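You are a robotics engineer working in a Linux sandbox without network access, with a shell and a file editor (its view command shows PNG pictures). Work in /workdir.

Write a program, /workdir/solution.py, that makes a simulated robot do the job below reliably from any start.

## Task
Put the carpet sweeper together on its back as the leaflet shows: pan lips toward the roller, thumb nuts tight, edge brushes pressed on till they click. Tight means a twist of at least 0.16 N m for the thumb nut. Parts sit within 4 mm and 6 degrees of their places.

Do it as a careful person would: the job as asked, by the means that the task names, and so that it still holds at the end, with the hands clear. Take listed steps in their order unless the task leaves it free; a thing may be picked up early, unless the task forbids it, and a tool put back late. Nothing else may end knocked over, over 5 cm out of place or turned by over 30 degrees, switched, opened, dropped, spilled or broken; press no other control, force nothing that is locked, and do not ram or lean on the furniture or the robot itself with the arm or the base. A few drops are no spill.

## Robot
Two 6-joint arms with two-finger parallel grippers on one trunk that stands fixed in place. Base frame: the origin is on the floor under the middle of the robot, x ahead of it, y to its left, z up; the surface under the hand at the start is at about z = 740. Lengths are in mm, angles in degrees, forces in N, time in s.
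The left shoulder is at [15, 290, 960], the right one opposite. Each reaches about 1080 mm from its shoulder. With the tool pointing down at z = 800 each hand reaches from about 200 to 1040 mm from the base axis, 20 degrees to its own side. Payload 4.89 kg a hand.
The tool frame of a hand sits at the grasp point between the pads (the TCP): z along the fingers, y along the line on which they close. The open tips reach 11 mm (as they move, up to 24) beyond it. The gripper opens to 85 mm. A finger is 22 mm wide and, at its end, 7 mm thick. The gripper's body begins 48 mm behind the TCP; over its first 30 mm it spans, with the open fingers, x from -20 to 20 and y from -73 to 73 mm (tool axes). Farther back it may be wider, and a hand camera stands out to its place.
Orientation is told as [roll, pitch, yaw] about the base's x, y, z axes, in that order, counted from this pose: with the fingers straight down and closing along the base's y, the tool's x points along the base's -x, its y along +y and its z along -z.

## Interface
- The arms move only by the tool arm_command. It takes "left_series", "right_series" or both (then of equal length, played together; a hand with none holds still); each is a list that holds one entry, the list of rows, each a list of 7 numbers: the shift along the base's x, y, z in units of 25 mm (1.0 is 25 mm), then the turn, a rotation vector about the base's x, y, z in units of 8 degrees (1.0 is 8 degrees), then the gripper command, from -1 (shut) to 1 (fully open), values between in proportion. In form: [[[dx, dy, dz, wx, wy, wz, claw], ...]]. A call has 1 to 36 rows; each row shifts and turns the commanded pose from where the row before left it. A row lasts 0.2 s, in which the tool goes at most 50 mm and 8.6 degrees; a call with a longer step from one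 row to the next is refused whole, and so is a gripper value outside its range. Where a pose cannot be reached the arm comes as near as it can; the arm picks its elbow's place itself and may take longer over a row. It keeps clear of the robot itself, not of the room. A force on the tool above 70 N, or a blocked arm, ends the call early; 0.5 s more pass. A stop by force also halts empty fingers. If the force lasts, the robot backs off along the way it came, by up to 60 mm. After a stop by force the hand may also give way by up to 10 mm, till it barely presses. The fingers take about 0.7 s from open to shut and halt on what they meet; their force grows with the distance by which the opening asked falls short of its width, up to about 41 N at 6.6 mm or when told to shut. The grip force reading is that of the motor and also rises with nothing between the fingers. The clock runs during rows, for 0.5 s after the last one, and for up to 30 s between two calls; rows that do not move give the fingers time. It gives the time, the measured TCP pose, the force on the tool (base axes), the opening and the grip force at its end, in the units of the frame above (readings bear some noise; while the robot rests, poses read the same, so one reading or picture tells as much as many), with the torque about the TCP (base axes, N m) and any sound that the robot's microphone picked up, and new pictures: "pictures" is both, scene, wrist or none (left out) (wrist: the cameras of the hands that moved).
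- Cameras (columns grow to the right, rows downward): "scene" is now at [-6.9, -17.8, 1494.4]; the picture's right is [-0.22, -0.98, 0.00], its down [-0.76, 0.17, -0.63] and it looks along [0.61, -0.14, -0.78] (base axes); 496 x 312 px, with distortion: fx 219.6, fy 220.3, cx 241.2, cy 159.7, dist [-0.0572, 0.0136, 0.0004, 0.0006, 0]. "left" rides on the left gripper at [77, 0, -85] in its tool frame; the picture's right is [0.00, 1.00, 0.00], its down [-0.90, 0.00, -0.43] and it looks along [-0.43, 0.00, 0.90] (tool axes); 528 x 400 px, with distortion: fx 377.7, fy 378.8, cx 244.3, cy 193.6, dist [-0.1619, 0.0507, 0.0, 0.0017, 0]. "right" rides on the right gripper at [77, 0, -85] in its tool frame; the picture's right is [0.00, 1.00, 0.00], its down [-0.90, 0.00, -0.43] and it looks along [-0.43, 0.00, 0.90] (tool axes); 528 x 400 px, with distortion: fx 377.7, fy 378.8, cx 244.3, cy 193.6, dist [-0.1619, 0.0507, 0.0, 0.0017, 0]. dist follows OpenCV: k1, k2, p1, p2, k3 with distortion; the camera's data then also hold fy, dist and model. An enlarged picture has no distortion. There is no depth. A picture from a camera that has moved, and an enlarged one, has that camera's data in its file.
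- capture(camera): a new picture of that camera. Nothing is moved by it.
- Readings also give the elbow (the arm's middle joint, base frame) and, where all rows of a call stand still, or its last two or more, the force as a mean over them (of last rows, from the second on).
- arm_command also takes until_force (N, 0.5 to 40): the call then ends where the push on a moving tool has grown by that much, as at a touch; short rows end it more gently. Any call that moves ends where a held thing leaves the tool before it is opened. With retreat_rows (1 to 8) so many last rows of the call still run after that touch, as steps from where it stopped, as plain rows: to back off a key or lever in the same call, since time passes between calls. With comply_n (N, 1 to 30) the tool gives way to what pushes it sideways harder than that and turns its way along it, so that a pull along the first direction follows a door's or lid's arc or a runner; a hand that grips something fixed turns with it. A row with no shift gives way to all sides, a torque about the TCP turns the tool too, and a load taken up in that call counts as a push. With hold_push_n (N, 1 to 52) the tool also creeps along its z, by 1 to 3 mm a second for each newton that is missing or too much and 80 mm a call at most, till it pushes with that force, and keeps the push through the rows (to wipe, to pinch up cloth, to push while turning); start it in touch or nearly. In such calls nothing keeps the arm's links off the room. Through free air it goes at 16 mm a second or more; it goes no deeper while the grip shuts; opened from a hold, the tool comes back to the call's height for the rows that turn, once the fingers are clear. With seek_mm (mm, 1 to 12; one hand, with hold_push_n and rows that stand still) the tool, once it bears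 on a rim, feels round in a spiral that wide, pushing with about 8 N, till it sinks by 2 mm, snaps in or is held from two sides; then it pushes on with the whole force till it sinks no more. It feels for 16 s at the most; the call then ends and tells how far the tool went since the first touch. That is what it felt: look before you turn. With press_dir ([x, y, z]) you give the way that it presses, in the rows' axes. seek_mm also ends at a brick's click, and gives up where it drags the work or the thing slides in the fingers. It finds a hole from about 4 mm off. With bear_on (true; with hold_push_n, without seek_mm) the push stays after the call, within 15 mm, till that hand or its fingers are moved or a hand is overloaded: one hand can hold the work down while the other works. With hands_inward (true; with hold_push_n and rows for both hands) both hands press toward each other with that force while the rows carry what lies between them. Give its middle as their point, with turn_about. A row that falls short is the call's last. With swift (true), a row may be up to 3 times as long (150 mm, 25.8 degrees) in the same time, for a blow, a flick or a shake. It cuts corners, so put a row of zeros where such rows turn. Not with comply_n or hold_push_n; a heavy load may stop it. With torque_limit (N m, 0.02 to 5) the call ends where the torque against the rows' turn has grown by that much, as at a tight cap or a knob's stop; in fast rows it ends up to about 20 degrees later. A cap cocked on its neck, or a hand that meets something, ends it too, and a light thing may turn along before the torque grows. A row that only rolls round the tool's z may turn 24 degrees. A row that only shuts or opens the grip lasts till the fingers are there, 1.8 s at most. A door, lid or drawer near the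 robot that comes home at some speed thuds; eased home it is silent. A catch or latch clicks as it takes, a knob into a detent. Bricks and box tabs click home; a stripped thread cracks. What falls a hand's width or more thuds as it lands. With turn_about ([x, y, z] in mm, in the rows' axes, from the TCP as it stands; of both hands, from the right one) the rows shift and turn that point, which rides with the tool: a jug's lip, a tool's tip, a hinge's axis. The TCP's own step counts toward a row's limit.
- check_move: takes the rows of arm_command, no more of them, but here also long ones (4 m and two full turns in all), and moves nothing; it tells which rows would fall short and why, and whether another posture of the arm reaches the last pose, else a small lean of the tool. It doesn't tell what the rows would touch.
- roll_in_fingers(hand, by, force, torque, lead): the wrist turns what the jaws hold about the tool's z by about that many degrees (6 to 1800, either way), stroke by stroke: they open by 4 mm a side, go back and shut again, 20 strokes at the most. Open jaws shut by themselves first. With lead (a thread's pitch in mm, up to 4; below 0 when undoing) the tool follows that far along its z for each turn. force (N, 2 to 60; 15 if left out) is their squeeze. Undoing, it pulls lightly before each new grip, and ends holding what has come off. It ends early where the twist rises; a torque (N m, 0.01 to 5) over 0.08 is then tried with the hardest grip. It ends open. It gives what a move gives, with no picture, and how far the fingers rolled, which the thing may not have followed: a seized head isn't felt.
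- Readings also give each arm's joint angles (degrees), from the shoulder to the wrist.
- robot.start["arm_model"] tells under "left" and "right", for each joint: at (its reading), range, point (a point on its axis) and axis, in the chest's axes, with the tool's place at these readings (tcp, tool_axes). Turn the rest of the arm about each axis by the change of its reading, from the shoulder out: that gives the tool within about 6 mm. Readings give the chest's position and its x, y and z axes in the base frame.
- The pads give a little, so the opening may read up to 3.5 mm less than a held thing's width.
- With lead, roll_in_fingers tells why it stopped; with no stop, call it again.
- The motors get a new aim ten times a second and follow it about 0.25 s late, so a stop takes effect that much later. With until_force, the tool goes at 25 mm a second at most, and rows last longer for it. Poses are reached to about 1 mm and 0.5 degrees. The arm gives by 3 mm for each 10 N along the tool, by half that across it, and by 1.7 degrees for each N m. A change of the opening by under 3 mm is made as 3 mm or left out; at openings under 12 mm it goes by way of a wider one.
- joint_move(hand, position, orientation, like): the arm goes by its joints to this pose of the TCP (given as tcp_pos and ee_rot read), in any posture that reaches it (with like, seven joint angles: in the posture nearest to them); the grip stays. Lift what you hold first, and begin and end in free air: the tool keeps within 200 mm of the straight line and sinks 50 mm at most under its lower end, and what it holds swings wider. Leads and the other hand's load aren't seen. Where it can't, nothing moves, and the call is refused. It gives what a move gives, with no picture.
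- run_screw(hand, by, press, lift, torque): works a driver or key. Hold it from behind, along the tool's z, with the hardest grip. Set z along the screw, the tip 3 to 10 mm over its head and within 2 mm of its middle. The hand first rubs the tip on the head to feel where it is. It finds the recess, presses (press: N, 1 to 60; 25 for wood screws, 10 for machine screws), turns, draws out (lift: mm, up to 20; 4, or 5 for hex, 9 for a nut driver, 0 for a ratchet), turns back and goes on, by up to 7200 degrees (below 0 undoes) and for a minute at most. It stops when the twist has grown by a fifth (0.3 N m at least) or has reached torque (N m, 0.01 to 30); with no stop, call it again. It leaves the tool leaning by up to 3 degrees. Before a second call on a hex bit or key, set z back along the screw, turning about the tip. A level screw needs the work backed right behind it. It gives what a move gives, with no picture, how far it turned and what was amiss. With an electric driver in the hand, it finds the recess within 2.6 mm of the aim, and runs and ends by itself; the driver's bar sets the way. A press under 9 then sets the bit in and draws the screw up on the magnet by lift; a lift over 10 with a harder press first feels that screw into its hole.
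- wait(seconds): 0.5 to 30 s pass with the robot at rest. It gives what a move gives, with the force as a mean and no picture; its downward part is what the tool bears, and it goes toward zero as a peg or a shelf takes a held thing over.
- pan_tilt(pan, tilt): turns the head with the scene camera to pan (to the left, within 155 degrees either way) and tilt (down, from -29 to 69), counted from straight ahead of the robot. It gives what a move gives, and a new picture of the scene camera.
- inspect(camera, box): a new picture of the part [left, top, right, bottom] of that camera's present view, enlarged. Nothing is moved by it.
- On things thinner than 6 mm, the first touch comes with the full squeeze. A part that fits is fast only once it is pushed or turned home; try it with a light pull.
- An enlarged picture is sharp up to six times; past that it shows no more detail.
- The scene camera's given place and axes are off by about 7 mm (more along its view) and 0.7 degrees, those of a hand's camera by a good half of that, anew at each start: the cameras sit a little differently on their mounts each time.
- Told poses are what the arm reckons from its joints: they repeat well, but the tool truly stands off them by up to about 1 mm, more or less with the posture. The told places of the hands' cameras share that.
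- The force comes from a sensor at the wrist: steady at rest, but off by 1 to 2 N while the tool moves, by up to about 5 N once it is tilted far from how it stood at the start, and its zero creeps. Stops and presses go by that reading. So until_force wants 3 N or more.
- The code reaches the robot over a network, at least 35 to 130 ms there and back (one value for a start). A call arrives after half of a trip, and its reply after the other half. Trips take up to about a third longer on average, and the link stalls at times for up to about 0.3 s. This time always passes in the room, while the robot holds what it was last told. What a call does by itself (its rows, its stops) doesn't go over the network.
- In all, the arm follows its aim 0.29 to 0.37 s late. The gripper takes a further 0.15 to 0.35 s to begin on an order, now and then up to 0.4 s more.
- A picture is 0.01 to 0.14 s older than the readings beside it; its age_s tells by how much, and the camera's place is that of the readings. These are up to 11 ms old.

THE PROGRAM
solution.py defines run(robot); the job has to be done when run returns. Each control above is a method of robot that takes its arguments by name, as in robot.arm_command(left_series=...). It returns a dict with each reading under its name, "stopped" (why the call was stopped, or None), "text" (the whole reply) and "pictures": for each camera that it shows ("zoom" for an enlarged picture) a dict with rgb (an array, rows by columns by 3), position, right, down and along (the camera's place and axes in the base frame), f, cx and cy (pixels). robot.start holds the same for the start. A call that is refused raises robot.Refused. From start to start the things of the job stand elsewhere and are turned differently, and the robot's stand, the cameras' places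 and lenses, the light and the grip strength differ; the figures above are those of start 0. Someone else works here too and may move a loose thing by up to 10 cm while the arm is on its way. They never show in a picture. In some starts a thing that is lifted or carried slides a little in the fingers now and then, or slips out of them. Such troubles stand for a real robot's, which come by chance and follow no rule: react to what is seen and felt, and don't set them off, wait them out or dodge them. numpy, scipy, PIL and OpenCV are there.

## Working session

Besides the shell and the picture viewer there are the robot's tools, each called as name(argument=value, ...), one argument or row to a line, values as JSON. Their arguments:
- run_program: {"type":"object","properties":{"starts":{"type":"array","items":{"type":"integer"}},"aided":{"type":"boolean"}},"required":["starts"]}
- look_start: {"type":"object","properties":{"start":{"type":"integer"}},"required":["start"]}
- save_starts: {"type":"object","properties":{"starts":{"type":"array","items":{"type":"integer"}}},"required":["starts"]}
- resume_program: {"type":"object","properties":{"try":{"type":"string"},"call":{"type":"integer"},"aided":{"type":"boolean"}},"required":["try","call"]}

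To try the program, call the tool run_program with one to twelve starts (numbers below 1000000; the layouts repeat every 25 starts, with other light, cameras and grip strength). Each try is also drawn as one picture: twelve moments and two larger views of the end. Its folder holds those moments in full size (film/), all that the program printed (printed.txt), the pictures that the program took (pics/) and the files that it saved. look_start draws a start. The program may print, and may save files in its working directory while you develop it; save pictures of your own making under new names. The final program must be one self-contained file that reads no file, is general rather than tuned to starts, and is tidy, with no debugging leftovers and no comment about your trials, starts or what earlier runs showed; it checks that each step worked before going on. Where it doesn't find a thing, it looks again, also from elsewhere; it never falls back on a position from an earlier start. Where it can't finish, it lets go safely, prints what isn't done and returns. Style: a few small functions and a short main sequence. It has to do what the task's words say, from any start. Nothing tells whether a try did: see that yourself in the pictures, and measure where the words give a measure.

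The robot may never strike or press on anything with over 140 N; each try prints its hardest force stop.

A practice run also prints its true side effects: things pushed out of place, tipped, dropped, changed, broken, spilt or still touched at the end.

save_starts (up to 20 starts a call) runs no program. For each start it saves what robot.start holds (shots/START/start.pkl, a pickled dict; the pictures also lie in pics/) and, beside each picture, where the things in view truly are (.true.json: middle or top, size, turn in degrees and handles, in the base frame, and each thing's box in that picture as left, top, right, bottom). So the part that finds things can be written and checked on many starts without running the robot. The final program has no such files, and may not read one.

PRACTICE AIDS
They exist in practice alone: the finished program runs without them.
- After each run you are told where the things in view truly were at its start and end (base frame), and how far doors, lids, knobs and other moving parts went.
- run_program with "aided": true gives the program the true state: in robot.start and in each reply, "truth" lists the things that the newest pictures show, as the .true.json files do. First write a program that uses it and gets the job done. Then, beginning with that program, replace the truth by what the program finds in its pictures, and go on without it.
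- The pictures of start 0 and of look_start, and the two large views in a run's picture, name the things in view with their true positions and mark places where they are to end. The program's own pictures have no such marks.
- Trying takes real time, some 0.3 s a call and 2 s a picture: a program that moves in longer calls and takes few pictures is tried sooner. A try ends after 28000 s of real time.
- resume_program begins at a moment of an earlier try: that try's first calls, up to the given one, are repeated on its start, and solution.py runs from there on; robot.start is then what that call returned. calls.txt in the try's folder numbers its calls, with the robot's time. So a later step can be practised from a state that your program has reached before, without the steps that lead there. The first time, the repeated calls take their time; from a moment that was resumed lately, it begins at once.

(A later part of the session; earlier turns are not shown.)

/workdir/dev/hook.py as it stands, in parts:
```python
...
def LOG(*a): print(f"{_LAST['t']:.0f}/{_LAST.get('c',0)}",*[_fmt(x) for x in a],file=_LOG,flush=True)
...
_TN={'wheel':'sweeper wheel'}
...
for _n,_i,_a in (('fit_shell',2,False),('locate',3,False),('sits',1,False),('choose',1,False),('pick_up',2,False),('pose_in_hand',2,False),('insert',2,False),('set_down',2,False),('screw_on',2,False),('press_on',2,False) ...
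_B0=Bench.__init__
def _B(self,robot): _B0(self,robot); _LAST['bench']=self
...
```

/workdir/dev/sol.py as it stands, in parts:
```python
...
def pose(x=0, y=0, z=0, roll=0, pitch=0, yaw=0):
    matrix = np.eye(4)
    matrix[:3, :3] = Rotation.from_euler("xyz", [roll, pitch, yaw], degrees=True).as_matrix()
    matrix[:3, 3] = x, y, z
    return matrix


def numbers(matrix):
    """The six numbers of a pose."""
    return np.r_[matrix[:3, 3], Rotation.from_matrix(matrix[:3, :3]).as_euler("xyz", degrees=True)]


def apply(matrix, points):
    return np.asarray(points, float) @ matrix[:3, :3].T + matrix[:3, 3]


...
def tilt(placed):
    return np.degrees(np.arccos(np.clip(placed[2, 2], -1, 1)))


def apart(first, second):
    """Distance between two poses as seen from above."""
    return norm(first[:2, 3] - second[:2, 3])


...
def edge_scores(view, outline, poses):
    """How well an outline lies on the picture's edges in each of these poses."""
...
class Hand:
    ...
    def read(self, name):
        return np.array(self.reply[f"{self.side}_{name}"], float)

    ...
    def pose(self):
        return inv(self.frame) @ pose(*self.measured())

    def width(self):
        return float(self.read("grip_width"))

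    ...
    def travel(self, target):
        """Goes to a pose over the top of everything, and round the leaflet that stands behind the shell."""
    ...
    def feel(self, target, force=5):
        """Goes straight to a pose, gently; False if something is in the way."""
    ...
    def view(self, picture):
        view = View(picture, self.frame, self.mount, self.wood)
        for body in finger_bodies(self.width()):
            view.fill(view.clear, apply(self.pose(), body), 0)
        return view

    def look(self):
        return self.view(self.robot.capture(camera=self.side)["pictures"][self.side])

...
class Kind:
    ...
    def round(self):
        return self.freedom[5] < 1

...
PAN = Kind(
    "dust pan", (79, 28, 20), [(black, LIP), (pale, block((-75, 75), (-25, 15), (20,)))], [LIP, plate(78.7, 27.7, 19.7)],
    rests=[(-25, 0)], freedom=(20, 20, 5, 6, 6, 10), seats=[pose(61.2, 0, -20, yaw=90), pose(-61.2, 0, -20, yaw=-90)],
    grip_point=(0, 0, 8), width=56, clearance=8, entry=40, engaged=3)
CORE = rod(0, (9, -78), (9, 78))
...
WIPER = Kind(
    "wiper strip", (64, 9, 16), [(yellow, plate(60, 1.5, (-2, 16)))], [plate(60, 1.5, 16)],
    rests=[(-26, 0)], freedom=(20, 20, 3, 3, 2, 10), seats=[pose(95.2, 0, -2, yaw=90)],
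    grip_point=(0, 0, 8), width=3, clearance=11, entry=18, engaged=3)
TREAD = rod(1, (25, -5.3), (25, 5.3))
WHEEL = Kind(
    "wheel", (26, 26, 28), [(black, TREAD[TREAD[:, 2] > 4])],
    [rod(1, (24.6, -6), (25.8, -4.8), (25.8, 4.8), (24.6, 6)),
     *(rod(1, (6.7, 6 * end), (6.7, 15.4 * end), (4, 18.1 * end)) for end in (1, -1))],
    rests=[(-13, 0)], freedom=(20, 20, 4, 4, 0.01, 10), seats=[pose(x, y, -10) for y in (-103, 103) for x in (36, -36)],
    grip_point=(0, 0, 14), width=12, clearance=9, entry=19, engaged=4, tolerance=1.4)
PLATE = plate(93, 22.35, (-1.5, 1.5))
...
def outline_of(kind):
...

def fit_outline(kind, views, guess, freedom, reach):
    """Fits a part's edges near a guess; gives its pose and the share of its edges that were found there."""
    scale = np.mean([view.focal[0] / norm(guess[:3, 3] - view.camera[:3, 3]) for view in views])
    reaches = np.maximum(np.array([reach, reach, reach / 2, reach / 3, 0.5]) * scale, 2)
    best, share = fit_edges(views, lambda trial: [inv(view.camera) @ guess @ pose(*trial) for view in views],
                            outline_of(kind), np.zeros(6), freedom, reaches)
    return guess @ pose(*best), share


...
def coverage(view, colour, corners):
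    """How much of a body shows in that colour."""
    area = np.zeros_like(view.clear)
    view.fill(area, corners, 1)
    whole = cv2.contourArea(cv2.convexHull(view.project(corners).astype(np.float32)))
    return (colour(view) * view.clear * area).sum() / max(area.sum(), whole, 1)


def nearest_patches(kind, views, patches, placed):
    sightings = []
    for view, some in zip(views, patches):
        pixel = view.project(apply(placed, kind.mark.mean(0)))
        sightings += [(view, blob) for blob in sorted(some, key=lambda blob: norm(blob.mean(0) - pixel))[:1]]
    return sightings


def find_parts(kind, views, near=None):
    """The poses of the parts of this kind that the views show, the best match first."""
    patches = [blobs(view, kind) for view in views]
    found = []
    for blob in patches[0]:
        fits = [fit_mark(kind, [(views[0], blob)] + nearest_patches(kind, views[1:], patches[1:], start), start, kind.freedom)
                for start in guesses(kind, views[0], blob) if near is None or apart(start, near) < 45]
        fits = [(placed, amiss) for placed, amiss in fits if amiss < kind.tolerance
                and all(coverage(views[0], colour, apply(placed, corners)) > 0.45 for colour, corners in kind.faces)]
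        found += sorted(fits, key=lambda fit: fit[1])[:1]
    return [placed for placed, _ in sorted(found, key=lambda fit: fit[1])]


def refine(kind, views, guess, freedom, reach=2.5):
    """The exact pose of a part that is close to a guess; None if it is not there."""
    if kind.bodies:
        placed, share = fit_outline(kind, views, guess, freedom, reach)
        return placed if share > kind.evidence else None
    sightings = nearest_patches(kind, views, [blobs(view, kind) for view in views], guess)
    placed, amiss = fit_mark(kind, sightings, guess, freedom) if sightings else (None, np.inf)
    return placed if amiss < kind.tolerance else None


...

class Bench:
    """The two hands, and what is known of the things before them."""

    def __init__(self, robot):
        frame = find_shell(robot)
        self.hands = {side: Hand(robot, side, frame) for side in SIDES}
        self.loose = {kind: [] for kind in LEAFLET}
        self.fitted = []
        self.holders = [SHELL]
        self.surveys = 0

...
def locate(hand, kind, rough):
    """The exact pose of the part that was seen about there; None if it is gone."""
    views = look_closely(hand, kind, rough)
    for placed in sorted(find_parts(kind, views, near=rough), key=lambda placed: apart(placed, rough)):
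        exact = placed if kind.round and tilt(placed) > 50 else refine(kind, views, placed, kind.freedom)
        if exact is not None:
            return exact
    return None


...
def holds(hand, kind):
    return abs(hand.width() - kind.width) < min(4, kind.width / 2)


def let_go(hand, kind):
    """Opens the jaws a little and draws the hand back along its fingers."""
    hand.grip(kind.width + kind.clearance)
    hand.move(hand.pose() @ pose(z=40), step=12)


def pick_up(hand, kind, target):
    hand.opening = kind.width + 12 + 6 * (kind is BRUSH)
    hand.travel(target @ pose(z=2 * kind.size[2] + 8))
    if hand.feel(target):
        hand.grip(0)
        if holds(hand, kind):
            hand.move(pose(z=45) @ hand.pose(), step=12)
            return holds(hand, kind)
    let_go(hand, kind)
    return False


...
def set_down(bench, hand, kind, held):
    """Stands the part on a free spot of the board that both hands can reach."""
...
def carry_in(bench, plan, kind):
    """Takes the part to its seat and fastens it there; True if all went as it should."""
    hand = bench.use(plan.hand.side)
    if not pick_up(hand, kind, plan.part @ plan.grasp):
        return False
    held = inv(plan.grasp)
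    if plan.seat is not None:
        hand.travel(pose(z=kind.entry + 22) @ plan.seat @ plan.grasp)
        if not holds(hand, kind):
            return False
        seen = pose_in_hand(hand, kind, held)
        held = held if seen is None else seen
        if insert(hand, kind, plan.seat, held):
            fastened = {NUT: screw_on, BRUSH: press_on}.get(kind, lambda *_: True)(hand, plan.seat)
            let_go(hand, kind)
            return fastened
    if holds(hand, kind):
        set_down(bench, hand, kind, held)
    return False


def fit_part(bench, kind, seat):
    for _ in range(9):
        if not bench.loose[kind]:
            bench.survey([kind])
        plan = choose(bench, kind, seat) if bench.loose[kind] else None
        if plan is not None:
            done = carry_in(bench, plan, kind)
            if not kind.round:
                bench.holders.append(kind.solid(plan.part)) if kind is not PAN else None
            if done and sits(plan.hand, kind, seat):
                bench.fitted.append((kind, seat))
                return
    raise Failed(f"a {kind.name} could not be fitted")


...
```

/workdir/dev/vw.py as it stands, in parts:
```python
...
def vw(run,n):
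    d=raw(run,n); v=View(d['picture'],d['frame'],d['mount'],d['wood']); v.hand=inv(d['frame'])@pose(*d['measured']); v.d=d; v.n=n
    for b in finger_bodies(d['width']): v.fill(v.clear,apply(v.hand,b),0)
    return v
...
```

View /workdir/dev/v.png

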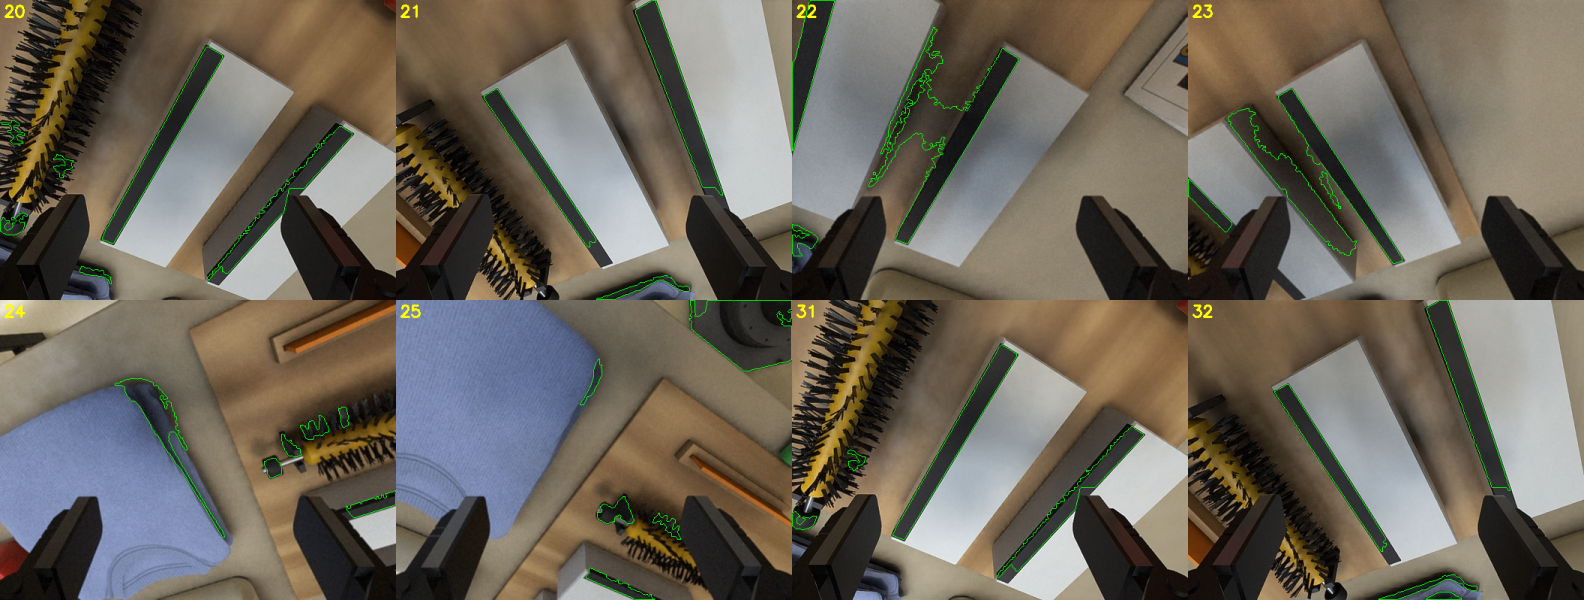

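```bash
cd /workdir; python3 - <<'E'
import re
def sub(f,a,b):
    s=open(f).read(); assert s.count(a)==1,(f,a,s.count(a)); open(f,'w').write(s.replace(a,b))
P='dev/src/50_parts.py'
sub(P,'''def fit_outline(kind, views, guess, freedom, reach):
    """Fits a part's edges near a guess; gives its pose and the share of its edges that were found there."""
''','''def fit_outline(kind, views, guess, freedom, reach):
    """Fits a part's edges near a guess; gives its pose and the share of its edges that were found there."""
''')
sub(P,'''        fits = [(placed, amiss) for placed, amiss in fits if amiss < kind.tolerance
                and all(coverage(views[0], colour, apply(placed, corners)) > 0.45 for colour, corners in kind.faces)]
''','''        fits = [(placed, amiss) for placed, amiss in fits if amiss < kind.tolerance and coloured(kind, views[0], placed)]
''')
sub(P,'''def nearest_patches(''','''def coloured(kind, view, placed):
    return all(coverage(view, colour, apply(placed, corners)) > 0.45 for colour, corners in kind.faces)


def nearest_patches(''')
sub(P,'''def refine(kind''','''def nudged(kind, views, guess, shifts):
    """The guess, moved by the one of these shifts that lays its outline best on the pictures' edges."""
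    poses = guess @ shifts
    return poses[np.argmax(sum(edge_scores(view, outline_of(kind)(view, inv(view.camera) @ guess), poses) for view in views))]


def refine(kind''')
sub(P,'clearance=8, entry=40, engaged=3','clearance=8, entry=40, engaged=12')
sub(P,'entry=18, engaged=3','entry=18, engaged=9')
sub(P,'entry=19, engaged=4','entry=19, engaged=7')
B='dev/src/60_bench.py'
sub(B,'''    for placed in sorted(find_parts(kind, views, near=rough), key=lambda placed: apart(placed, rough)):
        exact = placed if kind.round and tilt(placed) > 50 else refine(kind, views, placed, kind.freedom)
        if exact is not None:
            return exact
    return None
''','''    found = find_parts(kind, views, near=rough)
    if not found and not kind.round:
        found = [placed for view in views for placed in find_parts(kind, [view], near=rough)]
        found = [nudged(kind, views, placed, NUDGES) for placed in found or [rough]]
    for placed in sorted(found, key=lambda placed: apart(placed, rough)):
        exact = placed if kind.round and tilt(placed) > 50 else refine(kind, views, placed, kind.freedom)
        if exact is not None and any(coloured(kind, view, exact) for view in views):
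            return exact
    return None
''')
sub(B,'''

class Bench:''','''NUDGES = np.array([pose(x, y, z, yaw=yaw) for x, y, z, yaw in product(np.arange(-9, 10, 1.5), np.arange(-4.5, 5, 1.5), (-3, 0, 3), (-1.5, 0, 1.5))])


class Bench:''')
H='dev/src/80_handle.py'
sub(H,'''        seen = pose_in_hand(hand, kind, held)
''','''        seen = pose_in_hand(hand, kind, held)
        seen = None if kind is WIPER else seen
''')
sub(H,'''    if holds(hand, kind):
        set_down(bench, hand, kind, held)
''','''    if holds(hand, kind) and kind in (WIPER, WHEEL):
        hand.travel(pose(z=45) @ plan.part @ inv(held))
        hand.feel(pose(z=-1.5) @ plan.part @ inv(held))
        let_go(hand, kind)
        bench.loose[kind].append(plan.part)
    elif holds(hand, kind):
        set_down(bench, hand, kind, held)
''')
s=open('dev/hook.py').read()
s=s.replace("_B0=Bench.__init__",'''def TRUE_NEAR(hand,kind,P):
    T=[t for t in (_LAST['reply'].get('truth') or []) if t['name']==_TN.get(kind.name,kind.name)]
    if not T: return 'no truth'
    F=inv(hand.frame); t=min(T,key=lambda t:norm(apply(F,t['centre'])-P[:3,3]))
    return f"true-expected(hand axes){hand.pose()[:3,:3].T@(apply(F,t['centre'])-P[:3,3])} tilt{t['tilt']} turn{t.get('turn',0)-numbers(hand.frame)[5]:.1f} w{hand.width()}"
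_pu=pick_up
def pick_up(hand,kind,target):
    r=_pu(hand,kind,target)
    if OPT.get('peek'):
        hand.look(); LOG('     after pick v',_LAST['n'],TRUE_NEAR(hand,kind,hand.pose()@inv(_LAST['plan'].grasp)))
    return r
_pih=pose_in_hand
def pose_in_hand(hand,kind,held):
    r=_pih(hand,kind,held); LOG('     over seat v',_LAST['n'],TRUE_NEAR(hand,kind,hand.pose()@held)); return r
_ci=carry_in
def carry_in(bench,plan,kind):
    _LAST['plan']=plan; return _ci(bench,plan,kind)
_fp=fit_part
def fit_part(bench,kind,seat):
    try: _fp(bench,kind,seat)
    except Failed as e:
        if not OPT.get('go_on'): raise
        LOG('FAILED',e); print('FAILED',kind.name)
_B0=Bench.__init__''')
open('dev/hook.py','w').write(s)
E
sed -i 's/for _ in range(9):/for _ in range(6):/' dev/src/80_handle.py
echo "OPT.update(screw=False,peek=True,go_on=True)" > dev/opt.py; dev/build.sh dev/hook.py dev/opt.py
cat > dev/t5.py <<'E'
from vw import *
import sol,time
run='013_start3'
for a,b,r in ((20,21,pose(-16,-299,-28,3,0,90)),(22,23,pose(75,-299,-28,3,0,90)),(24,25,pose(-146,-450,4,yaw=0)),(31,32,pose(-15,-300,-27,0,3,90)),(45,46,pose(30,-300,-28,yaw=-90))):
    V=[vw(run,a),vw(run,b)]
    sol.look_closely=lambda *a:V
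    t=time.time();P=sol.locate(None,PAN,r); print(None if P is None else numbers(P),round(time.time()-t,1))
E
cd dev; python3 t5.py
```

```text
[ -16.9 -300.   -24.    -1.5    0.1   90. ] 0.7
[  75.5 -300.3  -24.    -2.     0.3   90.1] 0.6
None 0.6
[ -16.7 -299.8  -23.9   -1.8    0.2   90. ] 1.0
None 0.5
```

run_program(
  starts=[1,4,7,13,25,27,36,42],
  aided=true,
)

```text
start 1: the program ran to its end; ended at 1271 s after 723 calls; force stops 0; side effects: none; picture: runs/014_start1/film.png
truly, at the start (base frame, mm): dust pan middle [718.0, -545.0, 760.0], turned -114.0 degrees; dust pan middle [534.0, -472.0, 769.0], turned -104.0 degrees; brush roller middle [447.0, -446.0, 780.0], turned -104.0 degrees; sweeper wheel middle [775.0, 149.0, 780.0], turned -104.0 degrees; sweeper wheel middle [752.0, 52.0, 780.0], turned -104.0 degrees; sweeper wheel middle [693.0, 169.0, 780.0], turned -104.0 degrees; sweeper wheel middle [669.0, 72.0, 780.0], turned -104.0 degrees; axle cover middle [593.0, 141.0, 760.0], turned -14.0 degrees; axle cover middle [515.0, 160.0, 760.0], turned -14.0 degrees; wiper strip middle [368.0, -432.0, 767.0], turned -104.0 degrees; thumb nut middle [637.0, 28.0, 755.0], turned 103.0 degrees; thumb nut middle [403.0, -81.0, 751.0], turned -166.0 degrees; thumb nut middle [455.0, 137.0, 751.0], turned 177.0 degrees; thumb nut middle [423.0, 2.0, 751.0], turned 19.0 degrees; edge brush middle [464.0, -59.0, 763.0], turned 69.0 degrees; edge brush middle [402.0, -193.0, 763.0], turned -140.0 degrees
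truly, at the end (base frame, mm): dust pan middle [560.0, -170.0, 773.0], turned 76.0 degrees; dust pan middle [680.0, -199.0, 773.0], turned -104.0 degrees; brush roller middle [620.0, -183.0, 783.0], turned 76.0 degrees; sweeper wheel middle [609.0, -76.0, 783.0], turned -103.0 degrees; sweeper wheel middle [561.0, -275.0, 783.0], turned -104.0 degrees; sweeper wheel middle [680.0, -92.0, 783.0], turned -104.0 degrees; sweeper wheel middle [631.0, -292.0, 783.0], turned -103.0 degrees; axle cover middle [596.0, -283.0, 794.0], turned -104.0 degrees; axle cover middle [644.0, -84.0, 794.0], turned 77.0 degrees; wiper strip middle [712.0, -207.0, 791.0], turned 76.0 degrees; thumb nut middle [508.0, -359.0, 760.0], turned 108.0 degrees; thumb nut middle [442.0, -89.0, 755.0], turned -171.0 degrees; thumb nut middle [514.0, -264.0, 807.0], turned -177.0 degrees; thumb nut middle [726.0, -104.0, 807.0], turned 8.0 degrees; edge brush middle [465.0, -55.0, 763.0], turned 66.0 degrees; edge brush middle [403.0, -192.0, 763.0], turned -141.0 degrees
FAILED thumb nut
FAILED edge brush
FAILED edge brush
FAILED edge brush
FAILED edge brush
fitted 13 real 1653

start 4: the program ran to its end; ended at 1258 s after 722 calls; force stops 0; side effects: none; picture: runs/014_start4/film.png
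truly, at the start (base frame, mm): dust pan middle [899.0, -322.0, 766.0], turned -16.0 degrees; dust pan middle [713.0, -336.0, 769.0], turned -87.0 degrees; brush roller middle [622.0, -336.0, 780.0], turned -87.0 degrees; sweeper wheel middle [764.0, 328.0, 780.0], turned -87.0 degrees; sweeper wheel middle [769.0, 228.0, 780.0], turned -87.0 degrees; sweeper wheel middle [679.0, 323.0, 780.0], turned -87.0 degrees; sweeper wheel middle [685.0, 223.0, 780.0], turned -87.0 degrees; axle cover middle [591.0, 268.0, 760.0], turned 3.0 degrees; axle cover middle [511.0, 263.0, 760.0], turned 3.0 degrees; wiper strip middle [542.0, -346.0, 767.0], turned -87.0 degrees; thumb nut middle [782.0, 171.0, 755.0], turned 13.0 degrees; thumb nut middle [663.0, 169.0, 755.0], turned 81.0 degrees; thumb nut middle [497.0, 140.0, 755.0], turned -54.0 degrees; thumb nut middle [455.0, 234.0, 746.0], turned 79.0 degrees; edge brush middle [577.0, 3.0, 763.0], turned 41.0 degrees; edge brush middle [494.0, -179.0, 763.0], turned 26.0 degrees
truly, at the end (base frame, mm): dust pan middle [650.0, -38.0, 773.0], turned 93.0 degrees; dust pan middle [773.0, -32.0, 773.0], turned -87.0 degrees; brush roller middle [712.0, -36.0, 783.0], turned 93.0 degrees; sweeper wheel middle [742.0, 70.0, 783.0], turned -86.0 degrees; sweeper wheel middle [670.0, 65.0, 783.0], turned -86.0 degrees; sweeper wheel middle [754.0, -136.0, 783.0], turned -86.0 degrees; sweeper wheel middle [682.0, -140.0, 783.0], turned -87.0 degrees; axle cover middle [718.0, -138.0, 794.0], turned -86.0 degrees; axle cover middle [705.0, 67.0, 794.0], turned 94.0 degrees; wiper strip middle [807.0, -30.0, 791.0], turned 94.0 degrees; thumb nut middle [634.0, -143.0, 807.0], turned -76.0 degrees; thumb nut middle [790.0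, 73.0, 807.0], turned 25.0 degrees; thumb nut middle [802.0, -133.0, 807.0], turned -154.0 degrees; thumb nut middle [508.0, 103.0, 755.0], turned 70.0 degrees; edge brush middle [577.0, 1.0, 763.0], turned 42.0 degrees; edge brush middle [494.0, -181.0, 763.0], turned 25.0 degrees
FAILED thumb nut
FAILED edge brush
FAILED edge brush
FAILED edge brush
FAILED edge brush
fitted 13 real 1645

start 7: the program ran to its end; ended at 1268 s after 758 calls; force stops 1, the hardest at 70 N; side effects: none; picture: runs/014_start7/film.png
truly, at the start (base frame, mm): dust pan middle [751.0, -448.0, 767.0], turned 28.0 degrees; dust pan middle [608.0, -382.0, 769.0], turned -105.0 degrees; brush roller middle [522.0, -354.0, 780.0], turned -105.0 degrees; sweeper wheel middle [862.0, 234.0, 780.0], turned -105.0 degrees; sweeper wheel middle [837.0, 137.0, 780.0], turned -105.0 degrees; sweeper wheel middle [780.0, 255.0, 780.0], turned -105.0 degrees; sweeper wheel middle [755.0, 159.0, 780.0], turned -105.0 degrees; axle cover middle [680.0, 230.0, 760.0], turned -15.0 degrees; axle cover middle [603.0, 250.0, 760.0], turned -15.0 degrees; wiper strip middle [443.0, -339.0, 767.0], turned -105.0 degrees; thumb nut middle [752.0, 87.0, 755.0], turned -99.0 degrees; thumb nut middle [828.0, 81.0, 755.0], turned -58.0 degrees; thumb nut middle [516.0, 49.0, 755.0], turned -153.0 degrees; thumb nut middle [532.0, 207.0, 746.0], turned 47.0 degrees; edge brush middle [525.0, -174.0, 763.0], turned 27.0 degrees; edge brush middle [562.0, -40.0, 763.0], turned 163.0 degrees
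truly, at the end (base frame, mm): dust pan middle [642.0, -80.0, 773.0], turned 75.0 degrees; dust pan middle [759.0, -112.0, 773.0], turned -105.0 degrees; brush roller middle [700.0, -95.0, 783.0], turned 75.0 degrees; sweeper wheel middle [691.0, 12.0, 783.0], turned -105.0 degrees; sweeper wheel middle [761.0, -6.0, 783.0], turned -105.0 degrees; sweeper wheel middle [639.0, -187.0, 783.0], turned -105.0 degrees; sweeper wheel middle [709.0, -205.0, 783.0], turned -105.0 degrees; axle cover middle [726.0, 3.0, 794.0], turned -105.0 degrees; axle cover middle [673.0, -196.0, 794.0], turned 76.0 degrees; wiper strip middle [792.0, -120.0, 791.0], turned 75.0 degrees; thumb nut middle [808.0, -18.0, 807.0], turned -94.0 degrees; thumb nut middle [755.0, -217.0, 807.0], turned -146.0 degrees; thumb nut middle [593.0, -174.0, 807.0], turned -153.0 degrees; thumb nut middle [527.0, 185.0, 746.0], turned 47.0 degrees; edge brush middle [526.0, -174.0, 763.0], turned 29.0 degrees; edge brush middle [562.0, -40.0, 763.0], turned 163.0 degrees
FAILED thumb nut
FAILED edge brush
FAILED edge brush
FAILED edge brush
FAILED edge brush
fitted 13 real 1683

start 13: the program ran to its end; ended at 1115 s after 637 calls; force stops 0; side effects: none; picture: runs/014_start13/film.png
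truly, at the start (base frame, mm): dust pan middle [806.0, -458.0, 766.0], turned -170.0 degrees; dust pan middle [635.0, -416.0, 769.0], turned -104.0 degrees; brush roller middle [548.0, -388.0, 780.0], turned -104.0 degrees; sweeper wheel middle [884.0, 202.0, 780.0], turned -104.0 degrees; sweeper wheel middle [859.0, 105.0, 780.0], turned -104.0 degrees; sweeper wheel middle [802.0, 223.0, 780.0], turned -104.0 degrees; sweeper wheel middle [777.0, 126.0, 780.0], turned -104.0 degrees; axle cover middle [702.0, 197.0, 760.0], turned -14.0 degrees; axle cover middle [624.0, 217.0, 760.0], turned -14.0 degrees; wiper strip middle [469.0, -373.0, 767.0], turned -104.0 degrees; thumb nut middle [596.0, 58.0, 755.0], turned -44.0 degrees; thumb nut middle [773.0, 69.0, 755.0], turned 62.0 degrees; thumb nut middle [560.0, 92.0, 755.0], turned 151.0 degrees; thumb nut middle [552.0, 49.0, 755.0], turned -22.0 degrees; edge brush middle [564.0, -234.0, 763.0], turned 87.0 degrees; edge brush middle [469.0, -241.0, 763.0], turned 14.0 degrees
truly, at the end (base frame, mm): dust pan middle [665.0, -115.0, 773.0], turned 76.0 degrees; dust pan middle [784.0, -145.0, 773.0], turned -104.0 degrees; brush roller middle [724.0, -130.0, 783.0], turned 76.0 degrees; sweeper wheel middle [785.0, -39.0, 783.0], turned -105.0 degrees; sweeper wheel middle [715.0, -21.0, 783.0], turned -104.0 degrees; sweeper wheel middle [664.0, -221.0, 783.0], turned -104.0 degrees; sweeper wheel middle [734.0, -239.0, 783.0], turned -105.0 degrees; axle cover middle [750.0, -30.0, 794.0], turned 76.0 degrees; axle cover middle [699.0, -230.0, 794.0], turned -104.0 degrees; wiper strip middle [816.0, -153.0, 791.0], turned 76.0 degrees; thumb nut middle [781.0, -250.0, 807.0], turned -36.0 degrees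; thumb nut middle [831.0, -50.0, 807.0], turned -29.0 degrees; thumb nut middle [618.0, -209.0, 807.0], turned 143.0 degrees; thumb nut middle [668.0, -9.0, 807.0], turned -24.0 degrees; edge brush middle [565.0, -232.0, 763.0], turned 89.0 degrees; edge brush middle [469.0, -241.0, 763.0], turned 14.0 degrees
FAILED edge brush
FAILED edge brush
FAILED edge brush
FAILED edge brush
fitted 14 real 1440

start 25: the program ran to its end; ended at 1246 s after 720 calls; force stops 0; side effects: none; picture: runs/014_start25/film.png
truly, at the start (base frame, mm): dust pan middle [669.0, -490.0, 769.0], turned -17.0 degrees; dust pan middle [548.0, -445.0, 769.0], turned -104.0 degrees; brush roller middle [461.0, -419.0, 780.0], turned -104.0 degrees; sweeper wheel middle [790.0, 175.0, 780.0], turned -104.0 degrees; sweeper wheel middle [767.0, 78.0, 780.0], turned -104.0 degrees; sweeper wheel middle [708.0, 195.0, 780.0], turned -104.0 degrees; sweeper wheel middle [684.0, 98.0, 780.0], turned -104.0 degrees; axle cover middle [608.0, 168.0, 760.0], turned -14.0 degrees; axle cover middle [530.0, 187.0, 760.0], turned -14.0 degrees; wiper strip middle [382.0, -405.0, 767.0], turned -104.0 degrees; thumb nut middle [534.0, -33.0, 755.0], turned 13.0 degrees; thumb nut middle [469.0, 26.0, 755.0], turned 36.0 degrees; thumb nut middle [453.0, 92.0, 752.0], turned 149.0 degrees; thumb nut middle [744.0, 19.0, 755.0], turned -141.0 degrees; edge brush middle [477.0, -220.0, 763.0], turned -59.0 degrees; edge brush middle [466.0, -46.0, 763.0], turned -80.0 degrees
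truly, at the end (base frame, mm): dust pan middle [694.0, -172.0, 773.0], turned -104.0 degrees; dust pan middle [574.0, -143.0, 773.0], turned 76.0 degrees; brush roller middle [634.0, -157.0, 783.0], turned -104.0 degrees; sweeper wheel middle [574.0, -249.0, 783.0], turned -104.0 degrees; sweeper wheel middle [694.0, -66.0, 783.0], turned -104.0 degrees; sweeper wheel middle [623.0, -49.0, 783.0], turned -104.0 degrees; sweeper wheel middle [645.0, -266.0, 783.0], turned -104.0 degrees; axle cover middle [610.0, -258.0, 794.0], turned -103.0 degrees; axle cover middle [658.0, -58.0, 794.0], turned -104.0 degrees; wiper strip middle [726.0, -181.0, 791.0], turned 76.0 degrees; thumb nut middle [691.0, -278.0, 807.0], turned 10.0 degrees; thumb nut middle [577.0, -37.0, 807.0], turned 36.0 degrees; thumb nut middle [497.0, 31.0, 760.0], turned -98.0 degrees; thumb nut middle [528.0, -238.0, 807.0], turned 157.0 degrees; edge brush middle [477.0, -217.0, 763.0], turned -58.0 degrees; edge brush middle [467.0, -42.0, 763.0], turned -82.0 degrees
FAILED thumb nut
FAILED edge brush
FAILED edge brush
FAILED edge brush
FAILED edge brush
fitted 13 real 1538

start 27: the program ran to its end; ended at 1354 s after 807 calls; force stops 3, the hardest at 193 N; side effects: none; picture: runs/014_start27/film.png
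truly, at the start (base frame, mm): dust pan middle [733.0, -493.0, 766.0], turned -26.0 degrees; dust pan middle [568.0, -416.0, 769.0], turned 75.0 degrees; brush roller middle [470.0, -428.0, 780.0], turned -98.0 degrees; sweeper wheel middle [735.0, 198.0, 780.0], turned -98.0 degrees; sweeper wheel middle [722.0, 99.0, 780.0], turned -98.0 degrees; sweeper wheel middle [651.0, 209.0, 780.0], turned -98.0 degrees; sweeper wheel middle [638.0, 110.0, 780.0], turned -98.0 degrees; axle cover middle [555.0, 171.0, 760.0], turned -8.0 degrees; axle cover middle [475.0, 182.0, 760.0], turned -8.0 degrees; wiper strip middle [389.0, -422.0, 767.0], turned -98.0 degrees; thumb nut middle [394.0, -11.0, 751.0], turned 51.0 degrees; thumb nut middle [462.0, -12.0, 755.0], turned -177.0 degrees; thumb nut middle [430.0, 233.0, 751.0], turned -131.0 degrees; thumb nut middle [379.0, -109.0, 746.0], turned 86.0 degrees; edge brush middle [354.0, -240.0, 752.0], turned 64.0 degrees; edge brush middle [465.0, -117.0, 763.0], turned 111.0 degrees
truly, at the end (base frame, mm): dust pan middle [555.0, -140.0, 773.0], turned 82.0 degrees; dust pan middle [676.0, -159.0, 773.0], turned -98.0 degrees; brush roller middle [615.0, -149.0, 783.0], turned 82.0 degrees; sweeper wheel middle [665.0, -52.0, 783.0], turned -98.0 degrees; sweeper wheel middle [565.0, -247.0, 783.0], turned -98.0 degrees; sweeper wheel middle [593.0, -43.0, 783.0], turned -98.0 degrees; sweeper wheel middle [636.0, -257.0, 783.0], turned -99.0 degrees; axle cover middle [600.0, -251.0, 794.0], turned -98.0 degrees; axle cover middle [629.0, -47.0, 794.0], turned -98.0 degrees; wiper strip middle [709.0, -162.0, 791.0], turned 82.0 degrees; thumb nut middle [438.0, 0.0, 755.0], turned 50.0 degrees; thumb nut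 middle [517.0, -240.0, 807.0], turned -175.0 degrees; thumb nut middle [441.0, 26.0, 755.0], turned -121.0 degrees; thumb nut middle [712.0, -59.0, 807.0], turned 86.0 degrees; edge brush middle [411.0, -196.0, 763.0], turned -73.0 degrees; edge brush middle [466.0, -114.0, 763.0], turned 112.0 degrees
FAILED thumb nut
FAILED thumb nut
FAILED edge brush
FAILED edge brush
FAILED edge brush
FAILED edge brush
fitted 12 real 1650

start 36: the program ran to its end; ended at 1410 s after 845 calls; force stops 0; side effects: none; picture: runs/014_start36/film.png
truly, at the start (base frame, mm): dust pan middle [881.0, -409.0, 764.0], turned -140.0 degrees; dust pan middle [670.0, -336.0, 769.0], turned -93.0 degrees; brush roller middle [580.0, -327.0, 780.0], turned -93.0 degrees; sweeper wheel middle [793.0, 318.0, 780.0], turned -93.0 degrees; sweeper wheel middle [788.0, 218.0, 780.0], turned -93.0 degrees; sweeper wheel middle [708.0, 323.0, 780.0], turned -93.0 degrees; sweeper wheel middle [703.0, 223.0, 780.0], turned -93.0 degrees; axle cover middle [615.0, 277.0, 760.0], turned -3.0 degrees; axle cover middle [536.0, 281.0, 760.0], turned -3.0 degrees; wiper strip middle [500.0, -328.0, 767.0], turned -93.0 degrees; thumb nut middle [478.0, 168.0, 751.0], turned 180.0 degrees; thumb nut middle [477.0, 267.0, 746.0], turned 77.0 degrees; thumb nut middle [517.0, 142.0, 755.0], turned -93.0 degrees; thumb nut middle [493.0, 94.0, 755.0], turned 105.0 degrees; edge brush middle [575.0, 6.0, 763.0], turned 70.0 degrees; edge brush middle [478.0, -26.0, 763.0], turned 44.0 degrees
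truly, at the end (base frame, mm): dust pan middle [763.0, -40.0, 773.0], turned -93.0 degrees; dust pan middle [641.0, -33.0, 773.0], turned 87.0 degrees; brush roller middle [702.0, -37.0, 783.0], turned -93.0 degrees; sweeper wheel middle [661.0, -139.0, 783.0], turned -93.0 degrees; sweeper wheel middle [732.0, -142.0, 783.0], turned -93.0 degrees; sweeper wheel middle [672.0, 67.0, 783.0], turned -93.0 degrees; axle cover middle [697.0, -140.0, 794.0], turned 87.0 degrees; axle cover middle [708.0, 65.0, 794.0], turned -93.0 degrees; wiper strip middle [796.0, -43.0, 791.0], turned -93.0 degrees; thumb nut middle [623.0, 70.0, 807.0], turned -115.0 degrees; thumb nut middle [476.0, 257.0, 746.0], turned 77.0 degrees; thumb nut middle [613.0, -136.0, 807.0], turned 110.0 degrees; edge brush middle [575.0, 6.0, 763.0], turned 71.0 degrees; edge brush middle [478.0, -27.0, 763.0], turned 43.0 degrees; edge brush middle [489.0, -120.0, 763.0], turned 94.0 degrees; edge brush middle [457.0, -392.0, 763.0], turned 153.0 degrees
FAILED thumb nut
FAILED edge brush
FAILED edge brush
FAILED edge brush
FAILED edge brush
fitted 13 real 1795

start 42: the program ran to its end; ended at 1210 s after 733 calls; force stops 0; side effects: none; picture: runs/014_start42/film.png
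truly, at the start (base frame, mm): dust pan middle [785.0, -474.0, 769.0], turned 150.0 degrees; dust pan middle [650.0, -469.0, 769.0], turned -104.0 degrees; brush roller middle [573.0, -410.0, 780.0], turned -103.0 degrees; sweeper wheel middle [897.0, 187.0, 780.0], turned -103.0 degrees; sweeper wheel middle [874.0, 90.0, 780.0], turned -103.0 degrees; sweeper wheel middle [814.0, 206.0, 780.0], turned -103.0 degrees; sweeper wheel middle [791.0, 109.0, 780.0], turned -103.0 degrees; axle cover middle [714.0, 178.0, 760.0], turned -13.0 degrees; axle cover middle [636.0, 196.0, 760.0], turned -13.0 degrees; wiper strip middle [494.0, -397.0, 767.0], turned -103.0 degrees; thumb nut middle [620.0, 74.0, 755.0], turned -14.0 degrees; thumb nut middle [524.0, -35.0, 746.0], turned 111.0 degrees; thumb nut middle [598.0, 15.0, 755.0], turned 27.0 degrees; thumb nut middle [590.0, 235.0, 751.0], turned 15.0 degrees; edge brush middle [596.0, -191.0, 763.0], turned 67.0 degrees; edge brush middle [506.0, -174.0, 763.0], turned -157.0 degrees
truly, at the end (base frame, mm): dust pan middle [804.0, -161.0, 773.0], turned -103.0 degrees; dust pan middle [684.0, -133.0, 773.0], turned 77.0 degrees; brush roller middle [743.0, -148.0, 783.0], turned 77.0 degrees; sweeper wheel middle [685.0, -240.0, 783.0], turned -103.0 degrees; sweeper wheel middle [755.0, -257.0, 783.0], turned -104.0 degrees; sweeper wheel middle [802.0, -56.0, 783.0], turned -103.0 degrees; sweeper wheel middle [732.0, -39.0, 783.0], turned -103.0 degrees; axle cover middle [767.0, -47.0, 794.0], turned -103.0 degrees; axle cover middle [721.0, -248.0, 794.0], turned -103.0 degrees; wiper strip middle [836.0, -169.0, 791.0], turned 77.0 degrees; thumb nut middle [525.0, -35.0, 746.0], turned 111.0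 degrees; thumb nut middle [638.0, -228.0, 807.0], turned 25.0 degrees; edge brush middle [596.0, -190.0, 763.0], turned 65.0 degrees; edge brush middle [506.0, -175.0, 763.0], turned -155.0 degrees; edge brush middle [553.0, -105.0, 763.0], turned -178.0 degrees; edge brush middle [507.0, -298.0, 763.0], turned -28.0 degrees
FAILED thumb nut
FAILED edge brush
FAILED edge brush
FAILED edge brush
FAILED edge brush
fitted 13 real 1441
```

```bash
cd /workdir; grep -n -B7 -A3 -i "overload\|force on the tool\|blocked" runs/014_start27/log.txt runs/014_start7/log.txt | cut -c1-260 | head -70
```

```text
runs/014_start27/log.txt-267-1004/589   pick_up -> False 
runs/014_start27/log.txt-268-1004/590      after pick v 204 true-expected(hand axes)[ -1.3  -0.3 -39.5] tilt0 turn8.0 w36.4
runs/014_start27/log.txt-269-1004/590 FAILED a edge brush could not be fitted
runs/014_start27/log.txt-270-1010/594    locate -> [-152.3   11.6  -29.3    1.    -0.7  148.8] err[-0.7  0.6  0.6] tilt0
runs/014_start27/log.txt-271-1010/594  choose -> Plan(-1,right,part[-152.3   11.6  -29.3    0.     0.     0. ],grasp[ 0.   0.  13.2  0.   0.   0. ],seat[ 44.  148.    1.5   0.    0.   90. ]) 
runs/014_start27/log.txt-272-1019/599   pick_up -> False 
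runs/014_start27/log.txt-273-1019/600      after pick v 207 true-expected(hand axes)[  0.2   1.  -41.4] tilt0 turn8.0 w36.4
runs/014_start27/log.txt:274:1026/603       * stops so far: 1, the hardest at 193 N | stopped in row 14 (right hand): the force on the tool passed its limit at 193 N (the readings are from after the stop) [-199.   -72.8  -11.5   -0.1    0.2   28. ] w 85.20 F [
runs/014_start27/log.txt-275-1026/604    locate -> None 
runs/014_start27/log.txt-276-1026/604  choose -> None 
runs/014_start27/log.txt:277:1029/605       * stops so far: 2, the hardest at 193 N | stopped in row 9 (right hand): the force on the tool passed its limit at 168 N (the readings are from after the stop) [-145.4 -133.7  -33.2    0.3    0.7   28. ] w 85.60 F [-
runs/014_start27/log.txt:278:1033/607       * stops so far: 3, the hardest at 193 N | stopped in row 15 (right hand): the force on the tool passed its limit at 98 N (the readings are from after the stop) [-147.  -130.8  -33.1   -0.2    0.6  -28.4] w 85.60 F [-
runs/014_start27/log.txt-279-1033/608    locate -> None 
runs/014_start27/log.txt-280-1033/608  choose -> None 
runs/014_start27/log.txt-281-1036/609       * stops so far: 3, the hardest at 193 N [-209.8 -484.8  236.9    0.1   -0.2    8.2] w 85.20 F [-0.4  0.4 -0.8]
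--
runs/014_start7/log.txt-279-902/545  choose -> Plan(4,right,part[-148.5 -119.7  -31.8    0.     0.     0. ],grasp[ 0.   0.  13.5  0.   0.   0. ],seat[ 44.  148.    1.5   0.    0.   90. ]) 
runs/014_start7/log.txt-280-912/550   pick_up -> False 
runs/014_start7/log.txt-281-912/551      after pick v 169 true-expected(hand axes)[ -0.2  -0.4 -38.1] tilt0 turn14.6 w35.7
runs/014_start7/log.txt-282-918/555    locate -> [-147.9   19.4  -30.    -0.3    1.9   18.2] err[-0.8  0.3 -0.8] tilt0
runs/014_start7/log.txt-283-918/555  choose -> Plan(2,right,part[-147.9   19.4  -30.     0.     0.     0. ],grasp[ 0.   0.  13.2  0.   0.   0. ],seat[ 44.  148.    1.5   0.    0.   90. ]) 
runs/014_start7/log.txt-284-927/560   pick_up -> False 
runs/014_start7/log.txt-285-927/561      after pick v 172 true-expected(hand axes)[  1.4  -0.8 -38.8] tilt0 turn14.6 w35.7
runs/014_start7/log.txt:286:934/564       * stops so far: 1, the hardest at 70 N | stopped in row 13 (right hand): the force on the tool passed its limit at 70 N (the readings are from after the stop) [-179.6 -243.5   -5.2    0.9    0.4   28.5] w 85.50 F [ 0.6
runs/014_start7/log.txt-287-934/565    locate -> None 
runs/014_start7/log.txt-288-934/565  choose -> None 
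runs/014_start7/log.txt-289-937/566       * stops so far: 1, the hardest at 70 N [-220.9 -578.8  237.    -0.4   -0.1   14.4] w 85.10 F [ 0.  -0.3  1. ]
```

```bash
cd /workdir; for s in 1 4 7 13 25 27 36 42; do echo "== $s"; grep -h "\*" runs/014_start$s/log.txt | grep -v ": touch" | sed 's/\[.*//' | sed 's/^[0-9/]* *//' | sed 's/row [0-9]*/row/' | sort | uniq -c; done
```

```text
== 1
    212 * hardest press of base, trunk or arm so far: 73 N | stops so far: 3 
      1 * the right wrist leant on something, up to 14 N | hardest press of base, trunk or arm so far: 73 N | stops so far: 3 
      1 * the right wrist leant on something, up to 39 N | hardest press of base, trunk or arm so far: 73 N | stops so far: 3 
      1 * the right wrist leant on something, up to 45 N | hardest press of base, trunk or arm so far: 73 N | stops so far: 3 
      1 * the right wrist leant on something, up to 66 N | stops so far: 1 | stopped in row (right hand): the arm was blocked (hand on something outside) 
      1 * the right wrist leant on something, up to 72 N | hardest press of base, trunk or arm so far: 70 N | stops so far: 2 | stopped in row (right hand): the arm was blocked (hand on something outside) 
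      1 * the right wrist leant on something, up to 75 N | hardest press of base, trunk or arm so far: 73 N | stops so far: 3 | stopped in row (right hand): the arm was blocked (hand on something outside) 
== 4
      1 * stopped in row (right hand): the held thing left the tool 
== 7
    131 * stops so far: 1, the hardest at 70 N 
      1 * stops so far: 1, the hardest at 70 N | stopped in row (right hand): the force on the tool passed its limit at 70 N (the readings are from after the stop) 
== 13
== 25
      1 * stopped in row (right hand): the held thing left the tool 
== 27
      1 * stopped in row (left hand): the held thing left the tool 
      2 * stopped in row (right hand): the held thing left the tool 
      1 * stops so far: 1, the hardest at 193 N | stopped in row (right hand): the force on the tool passed its limit at 193 N (the readings are from after the stop) 
      1 * stops so far: 2, the hardest at 193 N | stopped in row (right hand): the force on the tool passed its limit at 168 N (the readings are from after the stop) 
    134 * stops so far: 3, the hardest at 193 N 
      1 * stops so far: 3, the hardest at 193 N | stopped in row (right hand): the force on the tool passed its limit at 98 N (the readings are from after the stop) 
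== 36
      1 * heard: thud | stopped in row (left hand): the held thing left the tool 
      1 * stopped in row (left hand): the held thing left the tool 
      2 * stopped in row (right hand): the held thing left the tool 
== 42
```

```bash
cd /workdir; cat > dev/lg.sh <<'E'
#!/bin/bash
# lg.sh RUN : log without the repeated notices
sed -e 's/hardest press of base, trunk or arm so far: [0-9]* N *|* *//; s/stops so far: [0-9]*\(, the hardest at [0-9]* N\)* *|* *//; s/ (the readings are from after the stop)//; s/stopped in row [0-9]* (\(.\)[a-z]* hand)/\1/; s/  */ /g; s/\[ /[/g; s/ \]/]/g; s/true-expected(hand axes)/d/' runs/$1/log.txt | grep -v '^[0-9/]* \* \['
E
chmod +x dev/lg.sh; for s in 1 4 7 13 25 27 36 42; do echo "== $s"; dev/lg.sh 014_start$s | awk '/fit_part thumb/{exit} {print}' | grep "over seat" | sed 's/.* d\[/[/; s/ turn.*//' | tr '\n' ' '; echo; dev/lg.sh 014_start$s | awk '/fit_part axle cover \[0. 103/{exit} {print}' | grep "None $\|False\|left the" | grep -v "fit_part\|choose" | tr '\n' ';'; echo; done
```

```text
== 1
[-0.8 -0.4 -3.1] tilt0 [1. -0.2 0.1] tilt0 [-0.6 -0.3 -0.] tilt12 [-0.1 0.3 -0.4] tilt0 [0.4 0.2 1.1] tilt11 [-0.1 -0. -5.5] tilt13 [-0.8 0.1 -0.6] tilt11 [-0.3 0.6 -4.] tilt13 [-1.4 -0.2 -3.8] tilt5 [0.4 0.2 -1.1] tilt0 [-1.5 -0.5 -0.5] tilt1 

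== 4
[-1.7 -0.2 -0.2] tilt0 [0.3 0.5 0.5] tilt1 [1.8 0.2 0.8] tilt11 [0.3 0.1 -0.2] tilt0 [-1.2 -0.1 -0.4] tilt12 [-0.2 0.7 -0.7] tilt11 [-0.7 0. 0.1] tilt11 [-0.5 0.4 0.5] tilt11 [-0.2 0.4 -0.9] tilt1 [-0.8 -0.2 0.1] tilt0 [-0.7 -0.4 -0.6] tilt0 
81/45 locate -> None ;129/72 * r: the held thing left the tool [170.9 -298.2 41.3 0.8 3.6 -19.4] w 44.60 F [-0.3 0.4 -1.1];129/72 pick_up -> False ;
== 7
[-0.8 -0.5 0.] tilt3 [-0.1 -0.7 0.9] tilt1 [-0.1 0.3 0.7] tilt12 [-0.3 0.3 1.] tilt0 [0.2 0. 0.9] tilt11 [-1.1 -0.4 0.3] tilt11 [-0.2 -0.9 1.] tilt11 [-1.5 -0.3 1.1] tilt11 [-0.7 0.3 -0.5] tilt0 [0.2 -0.4 -1.3] tilt0 [0.2 -0.5 1.3] tilt0 

== 13
[-0.5 1.1 1.4] tilt0 [0.5 0.8 1.6] tilt1 [0.7 -0.9 1.4] tilt11 [0.7 -0.5 1.5] tilt0 [0.5 0.1 -0.3] tilt11 [0.3 0.6 0.4] tilt11 [-0.3 1. 1.5] tilt11 [0.2 0.8 0.5] tilt11 [0.7 0.2 0.5] tilt0 [0.4 0.5 0.7] tilt0 [1.3 0. 1.1] tilt0 

== 25
[1.3 -0.1 -0.8] tilt0 [-0.2 0.1 -0.1] tilt0 [-0.6 -0.1 0.4] tilt12 [-2. 0.3 -0.5] tilt0 [0.2 -0.3 0.2] tilt11 [-0.7 0. -0.2] tilt11 [-0.8 -0.1 -0.9] tilt11 [-0.4 0.3 -1.1] tilt11 [0. -0.6 -0.6] tilt0 [0.2 -0.4 -2.3] tilt0 [0.4 -0.2 -0.5] tilt0 
225/119 * r: the held thing left the tool [-187.2 -300.2 46.7 0. -0.2 -90.1] w 0.00 F [0.2 -0.1 -0.9];225/119 pick_up -> False ;478/262 pose_in_hand -> None ;
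== 27
[-0.3 0.6 -0.1] tilt0 [-0.7 -1.1 0.4] tilt2 [0.8 -0.4 1.9] tilt10 [0.1 0.3 1.] tilt0 [1.6 -0.1 1.9] tilt11 [-0.2 0.2 1.1] tilt11 [-0.3 0.2 0.4] tilt11 [0.2 0.7 1.6] tilt11 [0.4 0.5 0.6] tilt0 [-1.1 0.6 -0.5] tilt0 [-1.2 0.9 0.1] tilt0 
109/61 * r: the held thing left the tool [168.6 -325.1 40.4 0.1 3.9 -18.5] w 30.00 F [-0.7 0.3 -0.2];109/61 pick_up -> False ;278/152 * r: the held thing left the tool [-185.1 -302. 47.3 0. -0.3 -90.] w 0.00 F [-0.3 0.7 0.];278/152 pick_up -> False ;513/296 * l: the held thing left the tool [-148.1 295. 89.4 -0.2 0.1 -69.1] w 16.00 F [-1. -0.4 -0.4];
== 36
[0.3 0.1 3.] tilt3 [-0.8 -0.3 1.7] tilt0 [-1.2 0.1 2.3] tilt12 [0.1 0.2 1.6] tilt1 [0.8 0.3 1.] tilt11 [-0. -0.3 0.4] tilt11 [-0.7 0. 0.2] tilt11 [0.5 -0.1 0.4] tilt11 [-0.8 0.3 0.] tilt0 [0.8 -0.6 0.3] tilt0 [0.6 -0.2 1.] tilt0 
182/104 * r: the held thing left the tool [-103.7 -297.3 47.7 0.3 -0.1 -89.9] w 38.30 F [-0.3 -0.1 -0.1];182/104 pick_up -> False ;252/145 * r: the held thing left the tool [-186.1 -300. 46.3 0. -0.2 -89.9] w 0.00 F [-0.6 0. -0.7];252/145 pick_up -> False ;405/241 locate -> None ;432/257 locate -> None ;528/317 * l: the held thing left the tool [-182.4 352.1 29.7 0.3 -0.1 -90.1] w 32.70 F [0. 0.4 -0.5];528/317 pick_up -> False ;
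== 42
[1. -0. 1.5] tilt0 [0.3 0.5 1.2] tilt0 [1.4 0. -0.5] tilt12 [0.5 -0.1 1.9] tilt0 [0.3 0.3 -1.6] tilt11 [-0.1 1. -0.3] tilt11 [-1.2 0.1 -0.6] tilt11 [-0.1 0.8 -0.8] tilt11 [-0.9 1.5 0.8] tilt0 [0.7 -0.1 -1.8] tilt0 [0.1 0.8 1.9] tilt1 
```

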